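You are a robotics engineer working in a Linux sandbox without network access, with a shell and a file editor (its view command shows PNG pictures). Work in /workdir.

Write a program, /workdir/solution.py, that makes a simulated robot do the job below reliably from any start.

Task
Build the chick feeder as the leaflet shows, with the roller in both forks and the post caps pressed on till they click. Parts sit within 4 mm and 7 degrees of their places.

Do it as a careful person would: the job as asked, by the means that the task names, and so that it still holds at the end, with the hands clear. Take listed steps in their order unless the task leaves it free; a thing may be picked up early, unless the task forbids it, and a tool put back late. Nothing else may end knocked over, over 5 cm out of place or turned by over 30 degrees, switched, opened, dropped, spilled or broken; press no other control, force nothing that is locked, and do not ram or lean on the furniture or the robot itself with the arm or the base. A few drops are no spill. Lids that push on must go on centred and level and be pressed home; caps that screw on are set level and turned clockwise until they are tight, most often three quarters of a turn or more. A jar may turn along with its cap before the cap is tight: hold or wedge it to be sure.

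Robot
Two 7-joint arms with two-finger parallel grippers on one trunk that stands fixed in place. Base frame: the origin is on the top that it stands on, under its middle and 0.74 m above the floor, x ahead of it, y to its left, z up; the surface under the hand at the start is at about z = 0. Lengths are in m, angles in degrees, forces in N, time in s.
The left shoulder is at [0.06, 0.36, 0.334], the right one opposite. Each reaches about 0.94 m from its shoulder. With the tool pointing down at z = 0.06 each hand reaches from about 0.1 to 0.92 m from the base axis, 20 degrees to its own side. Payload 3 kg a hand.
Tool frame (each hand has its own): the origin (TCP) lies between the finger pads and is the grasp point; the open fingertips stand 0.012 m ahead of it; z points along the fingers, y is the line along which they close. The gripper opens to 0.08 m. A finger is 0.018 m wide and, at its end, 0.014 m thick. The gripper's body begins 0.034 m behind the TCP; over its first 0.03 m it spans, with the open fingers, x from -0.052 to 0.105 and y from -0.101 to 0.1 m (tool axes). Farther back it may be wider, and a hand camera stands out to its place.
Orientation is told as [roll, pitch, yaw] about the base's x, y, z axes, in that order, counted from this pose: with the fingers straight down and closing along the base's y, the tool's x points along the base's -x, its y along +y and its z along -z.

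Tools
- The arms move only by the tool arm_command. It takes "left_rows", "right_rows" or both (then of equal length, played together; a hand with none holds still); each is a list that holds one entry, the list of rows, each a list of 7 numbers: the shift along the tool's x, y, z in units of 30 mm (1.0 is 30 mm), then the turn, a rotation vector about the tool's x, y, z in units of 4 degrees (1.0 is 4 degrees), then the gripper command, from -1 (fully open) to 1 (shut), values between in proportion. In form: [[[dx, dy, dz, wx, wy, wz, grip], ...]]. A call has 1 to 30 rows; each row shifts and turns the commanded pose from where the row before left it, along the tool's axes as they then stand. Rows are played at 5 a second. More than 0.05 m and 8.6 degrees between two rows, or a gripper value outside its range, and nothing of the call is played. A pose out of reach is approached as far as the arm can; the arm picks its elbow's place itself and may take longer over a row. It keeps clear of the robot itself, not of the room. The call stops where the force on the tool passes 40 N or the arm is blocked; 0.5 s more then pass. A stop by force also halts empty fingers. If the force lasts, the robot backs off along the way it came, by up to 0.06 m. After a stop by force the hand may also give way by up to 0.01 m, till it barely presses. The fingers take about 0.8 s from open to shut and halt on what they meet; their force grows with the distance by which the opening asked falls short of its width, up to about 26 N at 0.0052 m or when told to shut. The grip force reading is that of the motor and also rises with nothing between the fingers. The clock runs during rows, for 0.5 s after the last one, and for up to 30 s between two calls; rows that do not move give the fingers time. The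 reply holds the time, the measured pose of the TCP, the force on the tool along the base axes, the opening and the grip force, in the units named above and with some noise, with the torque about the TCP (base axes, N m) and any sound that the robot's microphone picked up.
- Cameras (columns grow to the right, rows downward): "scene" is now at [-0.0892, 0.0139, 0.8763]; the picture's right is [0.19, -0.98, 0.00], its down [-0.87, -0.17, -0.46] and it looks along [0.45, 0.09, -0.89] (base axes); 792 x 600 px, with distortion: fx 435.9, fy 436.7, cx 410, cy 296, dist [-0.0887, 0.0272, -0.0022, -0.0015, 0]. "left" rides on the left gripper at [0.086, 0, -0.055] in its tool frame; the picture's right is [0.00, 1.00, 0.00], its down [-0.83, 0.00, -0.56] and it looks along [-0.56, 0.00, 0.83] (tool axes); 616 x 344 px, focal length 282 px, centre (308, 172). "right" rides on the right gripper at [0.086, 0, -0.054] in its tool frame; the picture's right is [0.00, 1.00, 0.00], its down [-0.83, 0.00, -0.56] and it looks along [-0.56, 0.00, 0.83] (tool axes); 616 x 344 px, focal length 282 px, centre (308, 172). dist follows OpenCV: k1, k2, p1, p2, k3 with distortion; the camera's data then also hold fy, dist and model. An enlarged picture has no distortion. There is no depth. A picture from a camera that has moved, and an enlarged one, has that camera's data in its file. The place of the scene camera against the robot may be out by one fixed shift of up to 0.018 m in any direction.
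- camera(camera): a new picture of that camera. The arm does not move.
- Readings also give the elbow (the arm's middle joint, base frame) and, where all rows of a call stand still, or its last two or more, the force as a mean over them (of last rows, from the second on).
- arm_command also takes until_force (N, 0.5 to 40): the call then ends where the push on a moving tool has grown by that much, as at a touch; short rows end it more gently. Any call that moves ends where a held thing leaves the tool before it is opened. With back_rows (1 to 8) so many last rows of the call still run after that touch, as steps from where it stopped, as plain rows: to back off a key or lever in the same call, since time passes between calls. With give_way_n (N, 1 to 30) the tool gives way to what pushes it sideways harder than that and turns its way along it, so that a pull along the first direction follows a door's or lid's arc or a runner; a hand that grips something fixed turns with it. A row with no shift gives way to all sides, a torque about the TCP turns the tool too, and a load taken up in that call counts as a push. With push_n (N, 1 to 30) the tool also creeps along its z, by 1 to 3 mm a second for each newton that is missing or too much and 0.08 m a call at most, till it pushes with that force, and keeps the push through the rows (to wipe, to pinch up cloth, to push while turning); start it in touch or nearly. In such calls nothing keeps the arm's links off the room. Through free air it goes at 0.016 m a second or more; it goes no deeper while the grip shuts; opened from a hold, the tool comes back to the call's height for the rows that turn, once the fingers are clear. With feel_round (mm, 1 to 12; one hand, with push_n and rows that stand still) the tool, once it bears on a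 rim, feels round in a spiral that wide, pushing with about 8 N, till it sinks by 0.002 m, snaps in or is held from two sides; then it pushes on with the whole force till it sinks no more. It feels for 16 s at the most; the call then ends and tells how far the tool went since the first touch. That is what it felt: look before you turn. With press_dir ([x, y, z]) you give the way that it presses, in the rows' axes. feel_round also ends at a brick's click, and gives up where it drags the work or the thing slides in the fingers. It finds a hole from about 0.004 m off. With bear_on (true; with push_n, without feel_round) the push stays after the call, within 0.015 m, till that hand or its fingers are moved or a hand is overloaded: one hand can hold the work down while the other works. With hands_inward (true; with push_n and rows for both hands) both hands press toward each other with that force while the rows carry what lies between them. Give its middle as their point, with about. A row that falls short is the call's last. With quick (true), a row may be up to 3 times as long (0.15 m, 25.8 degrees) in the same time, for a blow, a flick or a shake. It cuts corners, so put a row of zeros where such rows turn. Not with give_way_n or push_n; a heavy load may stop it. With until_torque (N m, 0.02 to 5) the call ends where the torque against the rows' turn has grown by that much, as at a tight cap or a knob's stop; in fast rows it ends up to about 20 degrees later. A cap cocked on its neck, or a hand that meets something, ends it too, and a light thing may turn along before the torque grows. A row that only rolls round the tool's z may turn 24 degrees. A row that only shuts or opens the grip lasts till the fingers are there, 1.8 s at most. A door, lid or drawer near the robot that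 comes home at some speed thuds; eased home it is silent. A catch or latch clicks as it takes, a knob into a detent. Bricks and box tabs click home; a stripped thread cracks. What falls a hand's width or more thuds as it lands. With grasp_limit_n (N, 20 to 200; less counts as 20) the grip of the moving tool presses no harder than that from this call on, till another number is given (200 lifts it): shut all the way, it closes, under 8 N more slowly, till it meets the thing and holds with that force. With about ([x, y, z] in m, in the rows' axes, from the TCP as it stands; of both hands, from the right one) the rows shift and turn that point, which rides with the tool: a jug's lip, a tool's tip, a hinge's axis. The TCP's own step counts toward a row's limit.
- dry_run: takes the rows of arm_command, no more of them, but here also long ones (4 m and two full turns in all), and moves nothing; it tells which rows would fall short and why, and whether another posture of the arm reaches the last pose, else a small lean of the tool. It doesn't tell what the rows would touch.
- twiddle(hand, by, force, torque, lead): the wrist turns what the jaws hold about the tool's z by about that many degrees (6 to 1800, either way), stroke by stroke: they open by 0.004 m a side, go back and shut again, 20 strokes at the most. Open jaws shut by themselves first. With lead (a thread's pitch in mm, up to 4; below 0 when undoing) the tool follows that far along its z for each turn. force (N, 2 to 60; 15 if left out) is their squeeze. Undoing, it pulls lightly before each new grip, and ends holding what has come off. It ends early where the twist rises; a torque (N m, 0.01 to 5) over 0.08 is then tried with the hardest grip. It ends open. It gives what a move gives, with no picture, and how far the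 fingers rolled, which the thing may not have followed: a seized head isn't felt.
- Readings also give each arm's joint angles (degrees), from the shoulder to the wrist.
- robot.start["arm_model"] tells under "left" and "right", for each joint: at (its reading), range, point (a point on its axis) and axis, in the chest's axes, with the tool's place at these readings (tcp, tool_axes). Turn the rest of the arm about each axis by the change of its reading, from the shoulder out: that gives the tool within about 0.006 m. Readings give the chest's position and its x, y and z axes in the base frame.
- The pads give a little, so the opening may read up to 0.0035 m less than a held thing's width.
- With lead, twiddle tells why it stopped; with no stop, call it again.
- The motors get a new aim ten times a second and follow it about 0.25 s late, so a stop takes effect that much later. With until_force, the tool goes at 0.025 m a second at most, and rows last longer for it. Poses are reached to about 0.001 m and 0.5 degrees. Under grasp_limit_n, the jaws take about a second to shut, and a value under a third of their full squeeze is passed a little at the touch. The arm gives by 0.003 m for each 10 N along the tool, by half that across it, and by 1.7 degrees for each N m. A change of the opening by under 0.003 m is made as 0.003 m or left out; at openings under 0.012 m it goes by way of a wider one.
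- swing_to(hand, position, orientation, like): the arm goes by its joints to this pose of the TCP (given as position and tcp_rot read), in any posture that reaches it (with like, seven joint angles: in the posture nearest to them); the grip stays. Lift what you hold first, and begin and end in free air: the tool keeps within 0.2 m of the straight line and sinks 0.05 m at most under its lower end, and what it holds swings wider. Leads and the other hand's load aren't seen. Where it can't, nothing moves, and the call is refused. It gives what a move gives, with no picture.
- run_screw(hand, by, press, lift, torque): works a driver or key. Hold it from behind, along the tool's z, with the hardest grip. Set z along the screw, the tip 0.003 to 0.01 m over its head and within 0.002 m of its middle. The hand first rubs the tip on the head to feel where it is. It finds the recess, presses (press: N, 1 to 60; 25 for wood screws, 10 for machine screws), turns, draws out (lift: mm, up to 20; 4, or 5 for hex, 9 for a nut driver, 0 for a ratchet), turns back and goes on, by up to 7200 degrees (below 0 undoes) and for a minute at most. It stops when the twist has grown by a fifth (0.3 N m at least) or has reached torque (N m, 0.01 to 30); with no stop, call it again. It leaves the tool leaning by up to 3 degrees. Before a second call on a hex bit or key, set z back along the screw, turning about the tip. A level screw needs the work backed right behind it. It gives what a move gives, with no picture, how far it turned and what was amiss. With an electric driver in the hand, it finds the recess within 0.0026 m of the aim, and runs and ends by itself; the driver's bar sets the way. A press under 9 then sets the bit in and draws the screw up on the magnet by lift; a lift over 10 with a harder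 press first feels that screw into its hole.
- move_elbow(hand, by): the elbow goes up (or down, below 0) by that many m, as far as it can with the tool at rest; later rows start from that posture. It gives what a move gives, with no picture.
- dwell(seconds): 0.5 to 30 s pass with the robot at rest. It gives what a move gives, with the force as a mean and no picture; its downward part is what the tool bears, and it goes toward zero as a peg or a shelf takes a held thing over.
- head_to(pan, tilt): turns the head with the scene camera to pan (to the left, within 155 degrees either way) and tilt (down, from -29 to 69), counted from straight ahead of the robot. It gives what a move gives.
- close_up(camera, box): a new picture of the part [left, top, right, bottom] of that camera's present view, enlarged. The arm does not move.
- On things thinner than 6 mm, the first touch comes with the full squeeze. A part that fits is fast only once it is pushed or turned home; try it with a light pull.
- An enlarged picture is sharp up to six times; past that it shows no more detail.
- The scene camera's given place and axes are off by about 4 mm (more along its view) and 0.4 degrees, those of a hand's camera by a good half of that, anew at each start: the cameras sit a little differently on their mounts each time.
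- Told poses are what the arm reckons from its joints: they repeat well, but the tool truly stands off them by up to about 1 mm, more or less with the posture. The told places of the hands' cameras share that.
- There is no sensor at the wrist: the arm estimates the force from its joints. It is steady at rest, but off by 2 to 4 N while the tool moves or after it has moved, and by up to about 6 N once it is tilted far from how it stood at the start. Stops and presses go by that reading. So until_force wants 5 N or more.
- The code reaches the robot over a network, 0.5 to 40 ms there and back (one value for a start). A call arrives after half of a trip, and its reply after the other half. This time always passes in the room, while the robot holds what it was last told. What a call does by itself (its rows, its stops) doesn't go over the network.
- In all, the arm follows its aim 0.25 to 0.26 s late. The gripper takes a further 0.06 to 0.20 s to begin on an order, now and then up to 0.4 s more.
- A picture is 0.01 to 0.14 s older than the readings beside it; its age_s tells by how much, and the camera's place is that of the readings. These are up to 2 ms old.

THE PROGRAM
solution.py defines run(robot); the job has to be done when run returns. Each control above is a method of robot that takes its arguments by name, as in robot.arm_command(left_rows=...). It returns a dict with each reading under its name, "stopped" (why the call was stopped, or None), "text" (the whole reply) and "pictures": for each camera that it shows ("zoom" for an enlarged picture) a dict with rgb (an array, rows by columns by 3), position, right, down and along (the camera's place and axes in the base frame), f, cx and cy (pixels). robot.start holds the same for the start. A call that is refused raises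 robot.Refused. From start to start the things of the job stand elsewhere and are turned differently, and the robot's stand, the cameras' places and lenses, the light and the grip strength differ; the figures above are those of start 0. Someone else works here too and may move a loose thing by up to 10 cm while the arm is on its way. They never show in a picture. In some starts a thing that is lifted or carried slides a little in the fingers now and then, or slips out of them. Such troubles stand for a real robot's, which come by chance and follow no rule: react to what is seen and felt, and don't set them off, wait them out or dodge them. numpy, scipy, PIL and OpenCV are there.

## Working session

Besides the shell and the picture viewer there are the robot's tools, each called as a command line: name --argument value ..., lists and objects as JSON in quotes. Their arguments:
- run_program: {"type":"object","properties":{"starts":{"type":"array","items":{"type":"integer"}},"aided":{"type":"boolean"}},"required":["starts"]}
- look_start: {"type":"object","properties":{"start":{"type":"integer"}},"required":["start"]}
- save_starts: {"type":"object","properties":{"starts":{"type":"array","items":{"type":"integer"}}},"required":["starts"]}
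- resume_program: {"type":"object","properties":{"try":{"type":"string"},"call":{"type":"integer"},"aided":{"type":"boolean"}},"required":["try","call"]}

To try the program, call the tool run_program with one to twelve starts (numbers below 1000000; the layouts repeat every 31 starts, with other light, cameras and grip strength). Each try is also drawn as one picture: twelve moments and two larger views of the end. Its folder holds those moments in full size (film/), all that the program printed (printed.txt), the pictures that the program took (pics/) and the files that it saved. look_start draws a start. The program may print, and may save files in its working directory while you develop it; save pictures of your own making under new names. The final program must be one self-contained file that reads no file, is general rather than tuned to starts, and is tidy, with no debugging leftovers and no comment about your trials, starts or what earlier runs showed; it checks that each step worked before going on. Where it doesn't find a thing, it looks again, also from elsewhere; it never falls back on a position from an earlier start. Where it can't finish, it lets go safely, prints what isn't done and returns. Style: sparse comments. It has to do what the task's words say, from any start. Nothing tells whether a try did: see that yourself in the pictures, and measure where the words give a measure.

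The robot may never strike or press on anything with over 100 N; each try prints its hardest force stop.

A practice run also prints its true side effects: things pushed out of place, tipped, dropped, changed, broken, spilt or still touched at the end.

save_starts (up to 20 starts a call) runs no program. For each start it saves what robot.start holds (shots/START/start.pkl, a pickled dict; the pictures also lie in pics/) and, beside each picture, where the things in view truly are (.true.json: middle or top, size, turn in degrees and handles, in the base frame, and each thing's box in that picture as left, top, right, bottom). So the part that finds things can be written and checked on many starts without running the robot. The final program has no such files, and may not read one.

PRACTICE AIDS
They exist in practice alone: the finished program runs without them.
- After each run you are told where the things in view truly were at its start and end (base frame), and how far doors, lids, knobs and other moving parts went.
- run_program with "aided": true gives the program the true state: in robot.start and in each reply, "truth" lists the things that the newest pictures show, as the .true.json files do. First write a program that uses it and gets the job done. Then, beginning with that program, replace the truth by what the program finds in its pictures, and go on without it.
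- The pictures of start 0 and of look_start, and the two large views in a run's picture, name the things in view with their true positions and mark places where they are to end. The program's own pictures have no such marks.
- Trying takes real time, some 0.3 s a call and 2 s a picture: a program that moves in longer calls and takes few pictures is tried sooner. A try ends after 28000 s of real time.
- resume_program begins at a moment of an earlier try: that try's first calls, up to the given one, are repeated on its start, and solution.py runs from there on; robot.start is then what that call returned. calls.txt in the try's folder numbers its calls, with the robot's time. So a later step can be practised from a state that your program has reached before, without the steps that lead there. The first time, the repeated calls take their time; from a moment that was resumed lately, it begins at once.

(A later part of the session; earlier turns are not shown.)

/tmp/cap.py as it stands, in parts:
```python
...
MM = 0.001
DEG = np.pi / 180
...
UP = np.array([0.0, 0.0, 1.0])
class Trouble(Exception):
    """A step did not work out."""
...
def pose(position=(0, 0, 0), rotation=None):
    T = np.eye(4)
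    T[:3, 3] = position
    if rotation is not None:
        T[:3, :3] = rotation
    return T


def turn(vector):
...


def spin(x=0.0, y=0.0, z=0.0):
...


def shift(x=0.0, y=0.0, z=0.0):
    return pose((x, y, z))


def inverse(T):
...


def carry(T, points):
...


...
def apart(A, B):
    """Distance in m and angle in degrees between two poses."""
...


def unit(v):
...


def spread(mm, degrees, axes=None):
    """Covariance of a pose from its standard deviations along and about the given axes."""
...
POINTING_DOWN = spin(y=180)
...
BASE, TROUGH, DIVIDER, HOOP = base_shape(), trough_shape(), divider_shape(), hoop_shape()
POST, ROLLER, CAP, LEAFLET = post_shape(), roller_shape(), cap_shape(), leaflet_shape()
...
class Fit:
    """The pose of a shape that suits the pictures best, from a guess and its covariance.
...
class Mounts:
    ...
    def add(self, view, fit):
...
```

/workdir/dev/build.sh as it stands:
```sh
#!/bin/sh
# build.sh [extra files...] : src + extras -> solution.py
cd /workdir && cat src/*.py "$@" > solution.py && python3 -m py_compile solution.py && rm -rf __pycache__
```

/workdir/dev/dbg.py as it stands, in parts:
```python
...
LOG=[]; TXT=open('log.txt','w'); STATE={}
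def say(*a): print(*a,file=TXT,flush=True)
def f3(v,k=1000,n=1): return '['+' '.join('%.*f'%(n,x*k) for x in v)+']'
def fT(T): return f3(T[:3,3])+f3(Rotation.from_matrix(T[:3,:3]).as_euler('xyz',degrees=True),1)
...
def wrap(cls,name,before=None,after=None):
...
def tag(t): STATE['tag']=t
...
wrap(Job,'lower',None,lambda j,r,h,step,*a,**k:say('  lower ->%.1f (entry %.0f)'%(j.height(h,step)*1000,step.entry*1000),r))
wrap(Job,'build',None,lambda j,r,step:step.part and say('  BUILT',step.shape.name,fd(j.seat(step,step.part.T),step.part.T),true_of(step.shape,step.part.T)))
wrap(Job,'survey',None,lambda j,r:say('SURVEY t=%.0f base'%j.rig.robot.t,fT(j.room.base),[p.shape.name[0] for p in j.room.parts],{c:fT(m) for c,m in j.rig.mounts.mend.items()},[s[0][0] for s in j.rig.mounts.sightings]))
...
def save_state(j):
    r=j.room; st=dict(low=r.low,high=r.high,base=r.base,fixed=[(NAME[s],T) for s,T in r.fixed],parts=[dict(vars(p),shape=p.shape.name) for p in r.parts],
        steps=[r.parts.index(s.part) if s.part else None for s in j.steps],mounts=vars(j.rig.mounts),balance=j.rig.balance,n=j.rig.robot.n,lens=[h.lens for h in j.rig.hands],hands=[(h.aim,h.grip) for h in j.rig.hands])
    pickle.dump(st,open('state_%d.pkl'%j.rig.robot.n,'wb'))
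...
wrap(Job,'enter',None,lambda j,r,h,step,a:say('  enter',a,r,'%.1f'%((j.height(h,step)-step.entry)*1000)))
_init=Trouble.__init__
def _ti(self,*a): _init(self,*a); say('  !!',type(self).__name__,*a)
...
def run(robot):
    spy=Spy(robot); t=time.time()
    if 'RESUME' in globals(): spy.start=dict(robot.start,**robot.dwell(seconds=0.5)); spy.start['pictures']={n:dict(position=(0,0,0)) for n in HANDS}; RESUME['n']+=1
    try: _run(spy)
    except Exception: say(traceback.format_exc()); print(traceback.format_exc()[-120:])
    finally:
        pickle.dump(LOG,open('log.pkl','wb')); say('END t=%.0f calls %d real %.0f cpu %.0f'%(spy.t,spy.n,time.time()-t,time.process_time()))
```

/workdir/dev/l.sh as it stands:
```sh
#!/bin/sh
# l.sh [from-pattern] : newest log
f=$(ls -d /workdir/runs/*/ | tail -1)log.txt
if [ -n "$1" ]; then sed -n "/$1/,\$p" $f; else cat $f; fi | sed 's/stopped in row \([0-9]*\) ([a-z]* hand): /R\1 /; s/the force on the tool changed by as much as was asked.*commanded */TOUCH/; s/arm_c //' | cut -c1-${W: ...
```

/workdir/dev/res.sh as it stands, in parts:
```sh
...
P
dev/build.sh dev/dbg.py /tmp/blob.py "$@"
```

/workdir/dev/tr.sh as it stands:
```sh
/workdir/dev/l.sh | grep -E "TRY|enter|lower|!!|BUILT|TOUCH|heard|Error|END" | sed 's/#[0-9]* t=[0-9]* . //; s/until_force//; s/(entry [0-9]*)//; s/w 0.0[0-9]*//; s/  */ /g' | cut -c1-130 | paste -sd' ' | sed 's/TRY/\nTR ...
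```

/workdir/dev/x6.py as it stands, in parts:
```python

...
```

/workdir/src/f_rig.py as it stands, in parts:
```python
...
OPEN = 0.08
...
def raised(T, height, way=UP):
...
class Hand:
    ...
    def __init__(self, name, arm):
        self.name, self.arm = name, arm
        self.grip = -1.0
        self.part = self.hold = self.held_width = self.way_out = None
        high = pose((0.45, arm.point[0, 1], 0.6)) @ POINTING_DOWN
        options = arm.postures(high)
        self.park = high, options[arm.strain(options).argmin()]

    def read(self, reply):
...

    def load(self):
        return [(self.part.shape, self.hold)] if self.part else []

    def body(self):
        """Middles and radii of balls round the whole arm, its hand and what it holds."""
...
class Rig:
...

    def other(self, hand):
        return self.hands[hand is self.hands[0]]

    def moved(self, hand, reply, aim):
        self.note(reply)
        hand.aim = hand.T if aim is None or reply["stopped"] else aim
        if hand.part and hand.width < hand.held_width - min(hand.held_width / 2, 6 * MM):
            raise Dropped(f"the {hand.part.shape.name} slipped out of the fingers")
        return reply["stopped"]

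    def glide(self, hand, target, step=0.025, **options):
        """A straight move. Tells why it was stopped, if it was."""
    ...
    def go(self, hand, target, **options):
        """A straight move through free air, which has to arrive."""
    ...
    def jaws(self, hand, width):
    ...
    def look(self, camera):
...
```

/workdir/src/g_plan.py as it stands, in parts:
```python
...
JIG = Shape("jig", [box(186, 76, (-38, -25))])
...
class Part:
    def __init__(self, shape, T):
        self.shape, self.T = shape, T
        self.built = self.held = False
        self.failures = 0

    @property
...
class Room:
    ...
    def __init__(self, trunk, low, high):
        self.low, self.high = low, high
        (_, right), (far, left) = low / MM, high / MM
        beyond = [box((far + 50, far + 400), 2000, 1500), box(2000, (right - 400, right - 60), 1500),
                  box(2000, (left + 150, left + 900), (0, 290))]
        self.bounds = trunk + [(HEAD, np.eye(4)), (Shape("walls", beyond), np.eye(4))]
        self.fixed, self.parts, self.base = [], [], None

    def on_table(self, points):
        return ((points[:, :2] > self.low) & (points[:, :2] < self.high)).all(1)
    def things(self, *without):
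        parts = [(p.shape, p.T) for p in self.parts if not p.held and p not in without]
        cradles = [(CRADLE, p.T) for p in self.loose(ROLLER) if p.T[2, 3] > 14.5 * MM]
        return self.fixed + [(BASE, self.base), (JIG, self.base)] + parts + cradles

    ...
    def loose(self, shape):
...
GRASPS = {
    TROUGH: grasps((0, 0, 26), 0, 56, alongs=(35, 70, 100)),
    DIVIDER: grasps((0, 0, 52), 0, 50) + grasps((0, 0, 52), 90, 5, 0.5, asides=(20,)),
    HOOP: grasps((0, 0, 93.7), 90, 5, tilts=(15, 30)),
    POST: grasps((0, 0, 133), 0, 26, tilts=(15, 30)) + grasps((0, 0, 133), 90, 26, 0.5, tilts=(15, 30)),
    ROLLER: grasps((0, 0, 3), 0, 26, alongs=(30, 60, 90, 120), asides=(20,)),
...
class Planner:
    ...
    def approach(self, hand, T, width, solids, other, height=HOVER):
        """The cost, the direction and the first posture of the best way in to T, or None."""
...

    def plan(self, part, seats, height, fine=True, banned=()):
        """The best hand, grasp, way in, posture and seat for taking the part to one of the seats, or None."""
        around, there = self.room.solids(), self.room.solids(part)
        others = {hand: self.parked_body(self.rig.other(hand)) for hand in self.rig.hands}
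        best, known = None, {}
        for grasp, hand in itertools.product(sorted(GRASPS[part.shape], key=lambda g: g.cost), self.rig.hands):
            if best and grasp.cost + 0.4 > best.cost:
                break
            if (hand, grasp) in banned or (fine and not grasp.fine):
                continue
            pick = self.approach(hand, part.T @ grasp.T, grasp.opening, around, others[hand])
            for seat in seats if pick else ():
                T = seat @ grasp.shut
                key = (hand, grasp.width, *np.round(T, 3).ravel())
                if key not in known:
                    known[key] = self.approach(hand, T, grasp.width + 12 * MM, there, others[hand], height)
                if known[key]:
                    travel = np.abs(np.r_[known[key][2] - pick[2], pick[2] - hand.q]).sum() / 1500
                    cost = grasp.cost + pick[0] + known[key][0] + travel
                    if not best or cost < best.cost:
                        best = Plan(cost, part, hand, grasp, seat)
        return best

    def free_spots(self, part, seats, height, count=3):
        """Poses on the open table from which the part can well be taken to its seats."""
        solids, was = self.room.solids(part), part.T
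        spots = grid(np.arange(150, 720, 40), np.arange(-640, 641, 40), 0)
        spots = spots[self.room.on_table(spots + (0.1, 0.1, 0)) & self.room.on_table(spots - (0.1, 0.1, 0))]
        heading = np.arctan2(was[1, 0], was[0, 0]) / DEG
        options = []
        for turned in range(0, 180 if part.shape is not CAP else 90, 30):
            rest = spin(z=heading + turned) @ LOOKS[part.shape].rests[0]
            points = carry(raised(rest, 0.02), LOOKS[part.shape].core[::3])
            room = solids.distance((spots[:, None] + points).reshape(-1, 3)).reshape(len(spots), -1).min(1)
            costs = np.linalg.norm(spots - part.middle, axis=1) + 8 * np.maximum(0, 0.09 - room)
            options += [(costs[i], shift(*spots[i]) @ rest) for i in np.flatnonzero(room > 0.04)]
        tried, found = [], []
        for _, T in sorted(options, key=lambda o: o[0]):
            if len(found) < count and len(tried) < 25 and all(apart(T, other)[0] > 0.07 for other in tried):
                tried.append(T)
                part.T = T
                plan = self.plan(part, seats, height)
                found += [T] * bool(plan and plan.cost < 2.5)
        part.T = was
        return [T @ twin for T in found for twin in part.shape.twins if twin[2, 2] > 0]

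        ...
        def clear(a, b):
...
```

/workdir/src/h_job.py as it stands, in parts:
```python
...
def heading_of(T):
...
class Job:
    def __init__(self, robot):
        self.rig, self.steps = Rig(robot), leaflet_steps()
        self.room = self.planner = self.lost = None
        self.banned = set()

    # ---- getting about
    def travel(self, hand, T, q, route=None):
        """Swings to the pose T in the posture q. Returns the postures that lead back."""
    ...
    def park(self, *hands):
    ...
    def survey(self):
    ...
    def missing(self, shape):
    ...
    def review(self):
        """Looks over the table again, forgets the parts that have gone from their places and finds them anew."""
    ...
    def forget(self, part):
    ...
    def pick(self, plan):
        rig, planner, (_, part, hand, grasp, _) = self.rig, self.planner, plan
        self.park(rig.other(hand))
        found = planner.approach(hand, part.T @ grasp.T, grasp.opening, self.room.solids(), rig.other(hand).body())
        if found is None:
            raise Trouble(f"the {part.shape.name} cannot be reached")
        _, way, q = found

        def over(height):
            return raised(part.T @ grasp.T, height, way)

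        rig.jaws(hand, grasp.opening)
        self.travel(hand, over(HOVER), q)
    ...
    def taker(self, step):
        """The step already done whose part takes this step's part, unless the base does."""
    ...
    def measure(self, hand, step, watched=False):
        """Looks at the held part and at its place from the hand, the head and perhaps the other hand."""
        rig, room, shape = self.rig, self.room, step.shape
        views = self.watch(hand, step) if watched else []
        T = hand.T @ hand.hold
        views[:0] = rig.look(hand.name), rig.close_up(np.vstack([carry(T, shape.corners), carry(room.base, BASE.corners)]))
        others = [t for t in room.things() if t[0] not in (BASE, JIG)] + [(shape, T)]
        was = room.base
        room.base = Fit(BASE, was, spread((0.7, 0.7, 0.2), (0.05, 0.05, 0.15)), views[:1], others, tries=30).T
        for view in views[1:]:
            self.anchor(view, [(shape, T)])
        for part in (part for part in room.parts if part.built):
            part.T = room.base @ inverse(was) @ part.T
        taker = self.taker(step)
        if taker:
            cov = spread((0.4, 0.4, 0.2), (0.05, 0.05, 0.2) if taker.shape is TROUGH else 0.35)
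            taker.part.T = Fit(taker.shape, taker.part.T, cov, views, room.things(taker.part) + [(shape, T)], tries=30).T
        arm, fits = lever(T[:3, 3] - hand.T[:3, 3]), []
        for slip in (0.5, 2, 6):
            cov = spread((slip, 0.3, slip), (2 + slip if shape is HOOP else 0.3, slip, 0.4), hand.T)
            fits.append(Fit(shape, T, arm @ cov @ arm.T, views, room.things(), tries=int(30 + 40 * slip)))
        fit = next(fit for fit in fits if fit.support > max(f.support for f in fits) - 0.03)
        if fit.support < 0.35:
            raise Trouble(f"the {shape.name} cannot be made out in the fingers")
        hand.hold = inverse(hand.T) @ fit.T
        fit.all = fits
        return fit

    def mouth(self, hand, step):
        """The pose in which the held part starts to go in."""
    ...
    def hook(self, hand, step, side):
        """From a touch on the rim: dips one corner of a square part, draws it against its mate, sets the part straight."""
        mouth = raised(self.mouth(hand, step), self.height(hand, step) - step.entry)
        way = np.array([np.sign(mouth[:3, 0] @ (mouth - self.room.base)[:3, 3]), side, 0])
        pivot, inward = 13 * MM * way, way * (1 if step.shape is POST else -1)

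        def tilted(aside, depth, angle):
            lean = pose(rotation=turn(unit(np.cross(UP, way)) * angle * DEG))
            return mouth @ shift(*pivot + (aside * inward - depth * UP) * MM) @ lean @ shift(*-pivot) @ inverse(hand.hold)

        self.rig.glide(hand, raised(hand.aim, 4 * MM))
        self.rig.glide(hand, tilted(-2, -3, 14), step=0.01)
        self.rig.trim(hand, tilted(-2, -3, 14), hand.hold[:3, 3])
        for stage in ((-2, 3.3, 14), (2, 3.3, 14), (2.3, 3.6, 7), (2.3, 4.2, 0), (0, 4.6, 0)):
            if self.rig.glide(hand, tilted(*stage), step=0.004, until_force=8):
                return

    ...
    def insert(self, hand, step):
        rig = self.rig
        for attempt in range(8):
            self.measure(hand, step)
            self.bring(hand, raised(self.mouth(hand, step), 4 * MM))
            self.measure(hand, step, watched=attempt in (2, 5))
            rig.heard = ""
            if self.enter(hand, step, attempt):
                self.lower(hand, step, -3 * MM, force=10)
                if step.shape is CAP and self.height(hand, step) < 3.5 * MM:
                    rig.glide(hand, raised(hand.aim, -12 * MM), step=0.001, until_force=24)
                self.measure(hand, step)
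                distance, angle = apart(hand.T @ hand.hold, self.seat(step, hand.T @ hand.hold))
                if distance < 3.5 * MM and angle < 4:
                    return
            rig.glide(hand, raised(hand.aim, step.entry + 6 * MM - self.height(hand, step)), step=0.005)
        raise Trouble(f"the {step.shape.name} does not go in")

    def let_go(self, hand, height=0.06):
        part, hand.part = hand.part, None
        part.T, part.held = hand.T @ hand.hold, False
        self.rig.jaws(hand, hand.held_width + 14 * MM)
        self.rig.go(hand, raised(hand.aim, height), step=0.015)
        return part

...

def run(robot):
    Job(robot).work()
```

```bash
cd /workdir && dev/tr.sh; dev/res.sh 019 315 dev/x6.py
```

```text
TRY 0 [0.0 1.4]  {'': 6} [386.4 -55.1 173.7] F [1.7, 2.0, 0.6] R5 TOUCHp   lower ->7.1 True  enter 0 True -6.2  lower ->1.9 False 
TRY 1 [-1.1 1.4]  {'': 6} [386.2 -52.6 173.8] F [0.6, 2.4, 0.9] R7 TOUCHp   lower ->7.1 True  enter 1 True -5.3  lower ->1.3 False 
TRY 2 [-0.6 -0.2]  {'': 6} [385.2 -51.9 173.9] F [1.8, 1.4, 0.5] R8 TOUCHp   lower ->7.1 True  enter 0 True -5.5  lower ->1.0 False 
TRY 3 [1.0 -0.3]  {'': 6} [385.0 -51.4 173.9] F [1.1, 1.2, 0.5] R8 TOUCHp   lower ->7.0 True  enter 1 True -5.4  lower ->1.2 False 
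TRY 4 [0.2 -1.5]  lower ->1.7 False  enter 0 True -6.3  lower ->0.7 False 
TRY 5 [0.8 0.1]  {'': 6} [386.0 -52.7 173.9] F [1.4, 1.5, 0.4] R8 TOUCHp   lower ->6.9 True  enter 1 True -6.3  lower ->1.9 False 
TRY 6 [-0.5 0.9]  {'': 6} [386.9 -51.6 173.9] F [0.7, 1.4, 0.2] R8 TOUCHp   lower ->6.8 True  enter 0 True -5.6  lower ->0.8 False 
TRY 7 [-0.6 -0.1]  {'': 6} [387.3 -51.0 173.8] F [2.4, 2.3, -0.6] R8 TOUCHp   lower ->6.9 True  enter 1 False -1.0 
TRY 8 [-1.2 -0.3]  {'': 6} [385.8 -50.9 173.8] F [0.6, 0.7, 0.8] R8 TOUCHp   lower ->6.7 True  enter 0 True -6.6  lower ->1.6 False 
TRY 9 [-0.9 -0.8]  {'': 6} [384.3 -50.2 173.8] F [1.2, 1.2, 0.3] R8 TOUCHp   lower ->6.8 True  enter 1 True -5.8  lower ->1.1 False 
TRY 10 [0.8 -0.7]  {'': 6} [385.7 -50.6 174.1] F [0.9, 1.5, 1.3] R8 TOUCHp   lower ->7.0 True  enter 0 True -5.9  lower ->1.1 False 
TRY 11 [-0.0 1.5]  {'': 6} [387.3 -49.5 174.1] F [1.1, 0.2, -0.1] R8 TOUCHp   lower ->7.1 True  enter 1 False -1.0  {'': 6} [385.1 -50.2 174.0] F [0.9, 1.4, 0.6] R7 TOUCHp   lower ->6.9 True  enter 0 True -6.4  lower ->0.0 False  {'': 24} [386.9 -51.3 165.6] F [-2.4, 2.5, 25.6] ['heard: snap']  BUILT cap [-0.75 -1.82 -0.52][0.17 -0.15 0.03] err[-0.2 -0.1 -0.4] tilt 0 END t=798 calls 788 real 284 cpu 18
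```

resume_program --try "019_start0" --call 315 --aided true

```text
start 0: the program ran to its end; ended at 541 s after 208 calls; force stops 0; side effects: none; picture: runs/023_start0/film.png
truly, at the start (base frame, m): feed trough middle [0.217, 0.078, 0.02], turned 73.0 degrees; wire hoop middle [0.415, -0.15, 0.052], turned -90.0 degrees; wire hoop middle [0.415, -0.194, 0.052], turned -90.0 degrees; wire hoop middle [0.415, -0.238, 0.052], turned -90.0 degrees; wire hoop middle [0.415, -0.282, 0.052], turned -90.0 degrees; wire hoop middle [0.415, -0.326, 0.052], turned -90.0 degrees; trough divider middle [0.28, -0.15, 0.033], turned -90.0 degrees; forked post middle [0.375, 0.48, 0.076], turned -90.0 degrees; trough divider middle [0.28, -0.2, 0.033], turned -90.0 degrees; forked post middle [0.375, 0.405, 0.076], turned -90.0 degrees; guard roller middle [0.34, 0.335, 0.017], turned 0.0 degrees; post cap middle [0.511, -0.026, 0.009], turned -123.0 degrees; post cap middle [0.275, -0.345, 0.009], turned -86.0 degrees; leaflet middle [0.667, 0.109, 0.133], turned -85.0 degrees; feeder base middle [0.385, 0.09, 0.019], turned -90.0 degrees
truly, at the end (base frame, m): feed trough middle [0.385, 0.091, 0.051], turned 90.0 degrees; wire hoop middle [0.385, -0.006, 0.064], turned -90.0 degrees; wire hoop middle [0.386, 0.092, 0.064], turned -90.0 degrees; wire hoop middle [0.385, 0.042, 0.064], turned -90.0 degrees; wire hoop middle [0.385, 0.137, 0.064], turned -90.0 degrees; wire hoop middle [0.385, 0.186, 0.064], turned -90.0 degrees; trough divider middle [0.385, 0.067, 0.063], turned -90.0 degrees; forked post middle [0.385, -0.053, 0.087], turned -90.0 degrees; trough divider middle [0.385, 0.114, 0.063], turned -90.0 degrees; forked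 post middle [0.375, 0.405, 0.076], turned -90.0 degrees; guard roller middle [0.34, 0.335, 0.017], turned 0.0 degrees; post cap middle [0.511, -0.026, 0.009], turned -123.0 degrees; post cap middle [0.275, -0.345, 0.009], turned -86.0 degrees; feeder base middle [0.385, 0.09, 0.019], turned -90.0 degrees; leaflet middle [0.667, 0.109, 0.133], turned -85.0 degrees
```

```bash
cd /workdir && dev/tr.sh
```

```text
TRY 0 [0.0 1.4]  lower ->18.5 False  enter 0 True -5.5  lower ->9.0 False 
TRY 1 [-1.1 1.4]  lower ->18.5 False  enter 1 True -5.5  lower ->9.4 False 
TRY 2 [-0.6 -0.2]  lower ->18.1 False  enter 0 True -5.9  lower ->9.3 False 
TRY 3 [1.0 -0.3]  lower ->18.4 False  enter 1 True -5.6  lower ->8.7 False 
TRY 4 [0.2 -1.5]  {'': 6} [387.4 -51.6 171.3] F [1.4, 1.1, 1.1] R8 TOUCHp   lower ->22.9 True  enter 0 True -5.6  lower ->8.2 False 
TRY 5 [0.8 0.1]  lower ->18.1 False  enter 1 True -5.9  lower ->9.7 False 
TRY 6 [-0.5 0.9]  lower ->17.9 False  enter 0 True -6.1  lower ->9.2 False 
TRY 7 [-0.6 -0.1]  {'': 6} [384.9 -51.9 168.8] F [0.5, 1.5, -0.9] R8 TOUCHp   lower ->20.8 True  enter 1 True -6.9  lower ->8.6 False 
TRY 8 [-1.2 -0.3]  lower ->18.2 False  enter 0 True -5.8  lower ->8.2 False 
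TRY 9 [-0.9 -0.8]  {'': 6} [386.0 -52.4 169.5] F [1.2, 0.7, 0.4] R8 TOUCHp   lower ->21.3 True  enter 1 True -6.9  lower ->9.0 False 
TRY 10 [0.8 -0.7]  lower ->18.0 False  enter 0 True -6.0  lower ->9.8 False 
TRY 11 [-0.0 1.5]  lower ->18.5 False  enter 1 True -5.5  lower ->8.7 False  lower ->17.9 False  enter 0 True -6.1  lower ->-1.0 False  BUILT post [0.12 -0.07 -0.93][0.11 -0.00 0.23] err[0.5 0.0 -1.0] tilt 0 END t=541 calls 523 real 205 cpu 17
```

```bash
cd /workdir && cat dev/t14.py | head -50; python3 - <<'E'
p='src/g_plan.py'; s=open(p).read()
s=s.replace('''        self.fixed, self.parts, self.base = [], [], None
''','''        self.fixed, self.parts, self.base = [], [], None
        self.to_come = []  # parts imagined in their places, when planning ahead
''')
s=s.replace('''        parts = [(p.shape, p.T) for p in self.parts if not p.held and p not in without]
''','''        gone = [shape for shape, _ in self.to_come]
        parts = [(p.shape, p.T) for p in self.parts if not p.held and p not in without and p.shape not in gone]
''')
s=s.replace("return self.fixed + [(BASE, self.base), (JIG, self.base)] + parts + cradles","return self.fixed + [(BASE, self.base), (JIG, self.base)] + parts + cradles + self.to_come")
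s=s.replace('''        self.built = self.held = False
        self.failures = 0
''','''        self.built = self.held = self.handy = False
        self.banned = set()
''')
s=s.replace("def plan(self, part, seats, height, fine=True, banned=()):","def plan(self, part, seats, height, fine=True):")
s=s.replace("if (hand, grasp) in banned or","if (hand, grasp) in part.banned or")
s=s.replace('''    def free_spots(self, part, seats, height, count=3):
        """Poses on the open table from which the part can well be taken to its seats."""
        solids, was = self.room.solids(part), part.T
''','''    def plan_ahead(self, part, seats, height, to_come):
        self.room.to_come = to_come
        plan = self.plan(part, seats, height)
        self.room.to_come = []
        return plan

    def free_spots(self, part, seats, height, to_come=(), count=3):
        """Poses on the open table from which the part can well be taken to its seats."""
        solids, was = self.room.solids(part), part.T
''')
s=s.replace('''                plan = self.plan(part, seats, height)
                found += [T]''','''                plan = self.plan_ahead(part, seats, height, list(to_come))
                found += [T]''')
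open(p,'w').write(s)

p='src/h_job.py'; s=open(p).read()
s=s.replace("        self.banned = set()\n","")
s=s.replace('''        way = np.array([np.sign(mouth[:3, 0] @ (mouth - self.room.base)[:3, 3]), side, 0])
        pivot, inward = 13 * MM * way, way * (1 if step.shape is POST else -1)
''','''        outward = np.array([np.sign(mouth[:3, 0] @ (mouth - self.room.base)[:3, 3]), side, 0])
        corner = 13 * MM * outward * (1 if step.shape is POST else -1)
''')
s=s.replace('''            lean = pose(rotation=turn(unit(np.cross(UP, way)) * angle * DEG))
            return mouth @ shift(*pivot + (aside * inward - depth * UP) * MM) @ lean @ shift(*-pivot) @ inverse(hand.hold)
''','''            lean = pose(corner + (aside * outward - depth * UP) * MM, turn(unit(np.cross(UP, corner)) * angle * DEG))
            return mouth @ lean @ shift(*-corner) @ inverse(hand.hold)
''')
s=s.replace('''            cov = spread((0.4, 0.4, 0.2), (0.05, 0.05, 0.2) if taker.shape is TROUGH else 0.35)
            taker.part.T = Fit(taker.shape, taker.part.T, cov, views, room.things(taker.part) + [(shape, T)], tries=30).T
''','''            cov = spread((0.6, 0.6, 0.3), (0.05, 0.05, 0.3) if taker.shape is TROUGH else (0.3, 0.3, 0.7))
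            taker.part.T = Fit(taker.shape, self.seat(taker), cov, views, room.things(taker.part) + [(shape, T)], tries=30).T
''')
s=s.replace('''                if distance < 3.5 * MM and angle < 4:
                    return''','''                if (distance < 3.5 * MM and angle < 4) or (step.shape is CAP and rig.clicked()):
                    return''')
old=s[s.index("    def let_go("):s.index("def run(robot)")]
new='''    def press(self, hand, step):
        """Presses a cap home with the shut fingertips."""
        rig = self.rig
        top = shift(*carry(self.seat(step), (0, 0, 18 * MM)) + UP * 12 * MM) @ spin(z=heading_of(hand.T) + 180) @ POINTING_DOWN
        rig.jaws(hand, 0)
        for force in (28, 36):
            rig.go(hand, raised(top, 0.01))
            rig.glide(hand, raised(top, -0.014), step=0.001, until_force=force)
            if rig.clicked():
                break
        rig.go(hand, raised(top, 0.06))

    def let_go(self, hand):
        part, hand.part = hand.part, None
        part.T, part.held = hand.T @ hand.hold, False
        hand.way_out = raised(hand.aim, 0.06, hand.way)
        self.rig.jaws(hand, hand.held_width + 14 * MM)
        self.rig.go(hand, hand.way_out, step=0.015)
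        hand.way_out = None
        return part

    def carry_to(self, hand, seat, height):
        found = self.planner.approach(hand, seat @ inverse(hand.hold), hand.width + 12 * MM, self.room.solids(),
                                      self.rig.other(hand).body(), height)
        if found is None:
            raise Trouble(f"the {hand.part.shape.name} cannot be brought to its place")
        _, hand.way, q = found
        self.travel(hand, raised(seat @ inverse(hand.hold), height, hand.way), q)

    def set_down(self, hand, spot):
        self.carry_to(hand, spot, 0.04)
        self.rig.glide(hand, raised(spot @ inverse(hand.hold), -4 * MM), step=0.002, until_force=6)
        self.let_go(hand)

    # ---- the steps

    def seats(self, step):
        return [self.seat(step) @ twin for twin in step.shape.twins if twin[2, 2] > 0]

    def fetch(self, part, step, to_come=()):
        """Moves a part that is hard to get at to the open table. Tells whether there was a way."""
        spots = self.planner.free_spots(part, self.seats(step), step.entry + 0.04, to_come)
        plan = self.planner.plan(part, spots, 0.04, fine=False)
        if plan:
            self.pick(plan)
            self.set_down(plan.hand, plan.seat)
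            part.banned.clear()
        return bool(plan)

    def look_ahead(self):
        """Moves the roller and the caps aside in good time where the growing feeder would shut them in."""
        for shape in (ROLLER, CAP):
            index = [step.shape for step in self.steps].index(shape)
            step, to_come = self.steps[index], [(s.shape, self.seat(s)) for s in self.steps[:index]]
            for part in self.room.loose(shape):
                if not part.handy and not self.steps[index - 1].part:
                    plan = self.planner.plan_ahead(part, self.seats(step), step.entry + 0.04, to_come)
                    part.handy = bool(plan and plan.cost < 6) or self.fetch(part, step, to_come)

    def choose(self, step):
        """A plan for the step, if need be after moving a part to where it is easier to take."""
        for _ in range(3):
            parts = sorted(self.room.loose(step.shape), key=lambda p: np.linalg.norm(p.middle - self.seat(step)[:3, 3]))
            plans = (self.planner.plan(part, self.seats(step), step.entry + 0.04) for part in parts)
            plans = list(itertools.islice(filter(None, plans), 2))
            if plans:
                return min(plans, key=lambda plan: plan.cost)
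            if not any(self.fetch(part, step) for part in parts):
                break
        raise Trouble(f"no {step.shape.name} was found that can be taken")

    def build(self, step):
        self.look_ahead()
        plan = self.choose(step)
        hand = plan.hand
        self.pick(plan)
        self.carry_to(hand, plan.seat, step.entry + 0.04)
        self.insert(hand, step)
        part = self.let_go(hand)
        if step.shape is CAP and not self.rig.clicked():
            self.press(hand, step)
        seat = self.seat(step, part.T)
        fit = Fit(step.shape, seat, spread(1.5, 2.0 if step.shape is HOOP else 0.7), [self.rig.look(hand.name)],
                  self.room.things(part))
        part.T, (distance, angle) = fit.T, apart(fit.T, seat)
        step.check = fit
        if fit.support < 0.3 or distance > 4.5 * MM or angle > 6:
            raise Trouble(f"the {step.shape.name} did not stay in its place")
        part.built, step.part = True, part

    def put_away(self, hand):
        """Sets what the hand holds on the table."""
        part = hand.part
        self.rig.glide(hand, raised(hand.aim, max(0.0, 0.2 - (hand.T @ hand.hold)[2, 3])), step=0.01)
        part.T = hand.T @ hand.hold
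        step = next(s for s in self.steps if s.shape is part.shape and not s.part)
        for spot in sorted(self.planner.free_spots(part, self.seats(step), step.entry + 0.04), key=lambda T: apart(T, part.T)[1]):
            try:
                return self.set_down(hand, spot)
            except Trouble:
                if not hand.part:
                    return

    def recover(self):
        """Frees both hands and finds out anew what lies where."""
        for hand in self.rig.hands:
            if hand.part and not hand.empty():
                hand.way_out = None
                self.put_away(hand)
            if hand.part:
                hand.part.T = hand.T @ hand.hold
                self.forget(hand.part)
                hand.part = None
            if hand.way_out is not None:
                self.rig.jaws(hand, max(hand.width + 12 * MM, OPEN * (1 - hand.grip) / 2))
                self.rig.glide(hand, hand.way_out, step=0.01)
                hand.way_out = None
        self.review()

    def work(self):
        self.survey()
        for step in self.steps:
            for attempt in range(5):
                if step.part:
                    break
                try:
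                    if attempt:
                        self.recover()
                    self.build(step)
                except Trouble as trouble:
                    last = trouble
            if not step.part:
                raise last
        self.park(*self.rig.hands)


'''
s=s.replace(old,new)
s=s.replace('''        self.park(rig.other(hand))
        found = planner.approach(hand, part.T''','''        self.park(rig.other(hand))
        part.banned.add((hand, grasp))
        found = planner.approach(hand, part.T''')
open(p,'w').write(s)
p='src/f_rig.py'; s=open(p).read()
s=s.replace('''    def load(self):''','''    def empty(self):
        return self.width < self.held_width - min(self.held_width / 2, 6 * MM)

    def load(self):''')
s=s.replace("if hand.part and hand.width < hand.held_width - min(hand.held_width / 2, 6 * MM):","if hand.part and hand.empty():")
s=s.replace('''    def other(self, hand):''','''    def clicked(self):
        return "snap" in self.heard or "click" in self.heard

    def other(self, hand):''')
s=s.replace("        self.grip = -1.0\n","        self.grip, self.way = -1.0, UP\n")
open(p,'w').write(s)
p='dev/dbg.py'; s=open(p).read()
s=s.replace("say('  BUILT',step.shape.name,","say('  BUILT',step.shape.name,'%.2f'%step.check.support,")
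s=s.replace("parts=[dict(vars(p),shape=p.shape.name) for p in r.parts]","parts=[dict(vars(p),shape=p.shape.name,banned=set()) for p in r.parts]")
s=s.replace("_init=Trouble.__init__","wrap(Job,'fetch',lambda j,p,*a:say('FETCH',p.shape.name,fT(p.T)),lambda j,r,p,*a:say('  fetched',r,fT(p.T)))\nwrap(Job,'review',lambda j:tag('review'),lambda j,r:say('  REVIEWED t=%.0f pic %d'%(j.rig.robot.t,len(LOG)),[(p.shape.name,f3(p.T[:3,3],n=0)) for p in j.room.parts if not p.built and p.shape is not HOOP],'missing',[s.name for s in GRASPS if j.missing(s)]))\n_init=Trouble.__init__")
s=s.replace("print(traceback.format_exc()[-120:])","print(traceback.format_exc()[-70:])")
open(p,'w').write(s)
E
dev/build.sh dev/dbg.py; cat > dev/s.sh <<'E'
#!/bin/sh
# s.sh RUNPREFIX : short summary of each log of that call
for d in /workdir/runs/$1*/; do echo "== $(basename $d) built $(grep -c BUILT $d/log.txt) snaps $(grep -c snap $d/log.txt) $(tail -1 $d/log.txt)"; grep -E "!!|REFUSED|FETCH|fetched|Error|enter [1-9]|enter . False|thud|missing \['" $d/log.txt | sed 's/^ *//' | cut -c1-${W:-110} | uniq -c | sed 's/^ *1 / /' | head -${N:-10}; done
E
chmod +x dev/s.sh
```

```text
from truth import *
import sys,time
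class Fake:
    def __init__(s,st): s.start=st
def world(s):
    rig=Rig(Fake(start(s))); th=things(s)+things(s+31 if s+31<40 else s); 
    th=list({(x['name'],tuple(x['centre'])):x for x in th}.values())
    P=placed(th); B=[T for sh,T in P if sh is BASE][0]
    room=Room(rig.trunk,np.array([-0.085,B[1,3]-0.645]),np.array([0.81,B[1,3]+0.645]))
    room.base=B
    for x in th:
        if x['name']=='leaflet' and abs(x['centre'][1]-B[1,3])<0.5:
            G=pose((*x['centre'][:2],0))@spin(z=x['yaw']+90)@shift(-0.0945); room.fixed+=[(LEAFLET,G@spin(y=29)),(STAND,G)]
    fixed={HOOP:[pose((B[0,3]+0.03,B[1,3]-0.24-0.044*k,0.004))@spin(z=90) for k in range(5)],DIVIDER:[pose((B[0,3]-0.105,B[1,3]-y,0.004))@spin(z=90) for y in (.24,.29)],POST:[pose((B[0,3]-0.01,B[1,3]+y,0.003))@spin(z=90) for y in (.315,.39)]}
    P=[(sh,T) for sh,T in P if sh not in fixed and sh is not BASE]+[(sh,T) for sh in fixed for T in fixed[sh]]
    for sh,T in P:
        room.parts.append(Part(sh,T))
        if sh in RACKS and (sh is not ROLLER or T[2,3]>0.015): room.fixed.append((RACKS[sh],raised(T,-T[2,3])))
    pl=Planner(rig,room)
    for h in rig.hands:
        h.T,h.q=h.park
    return rig,room,pl,B
STEPS=[(TROUGH,(0,0,-7),7)]+[(DIVIDER,(x,0,-4),37) for x in DIVIDER_AT]+[(HOOP,(x,0,-22),22) for x in HOOP_AT]+[(POST,(x,0,-24),24) for x in POST_AT]+[(ROLLER,(0,0,98),36)]+[(CAP,(x,0,111),10) for x in POST_AT]
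def desc(pl):
    g=pl.grasp; tilt=np.arccos(-g.T[2,2])/DEG; off=np.hypot(*g.shut[:2,3])*1000; rough=apart(g.T,g.shut)
    return '%s%s%.1f%s%s%s'%(pl.part.shape.name[0],pl.hand.name[0].upper(),pl.cost,'/%.0f'%tilt if tilt>1 else '','+%.0f'%off if off>1 else '','~%.0f,%.0f'%(rough[0]*1000,rough[1]) if max(rough)>1e-3 else '')
if __name__=='__main__':
  for s in map(int,sys.argv[1:]):
    rig,room,pl,B=world(s); out=[]; t=time.time()
    for k,(sh,at,entry) in enumerate(STEPS):
        seat=B@shift(*np.array(at)*MM); c=room.loose(sh)
        if not c: out.append(sh.name[0]+'?'); continue
        seats=[seat@w for w in sh.twins if w[2,2]>0]
        c=sorted(c,key=lambda p:np.linalg.norm(p.middle-seat[:3,3]))[:2]
        ok=[x for x in [pl.plan(p,seats,entry*MM+0.04) for p in c] if x]
        best=min(ok,key=lambda x:x.cost) if ok else None; p=best.part if ok else c[0]
        if sh in (TROUGH,ROLLER,CAP,DIVIDER) and (not best or best.cost>3): out.append(desc(best) if best else sh.name+'!')
        if sh in (TROUGH,ROLLER,CAP) and (not best or best.cost>4):
            spots=pl.free_spots(p,seats,entry*MM+0.04); f=pl.plan(p,spots,HOVER,fine=False); out.append('[late %s]'%(desc(f) if f else None))
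            built=[x for x in room.parts if x.built and x.shape is not TROUGH]
            for x in built: x.held=True
            f=pl.plan(p,spots,HOVER,fine=False); out.append('[early %s %s]'%(desc(f) if f else None,f and fmt(f.seat)))
            for x in built: x.held=False
        p.T=seat; p.built=True
    print(s,' '.join(out),'%.0fs'%(time.time()-t),flush=True)
```

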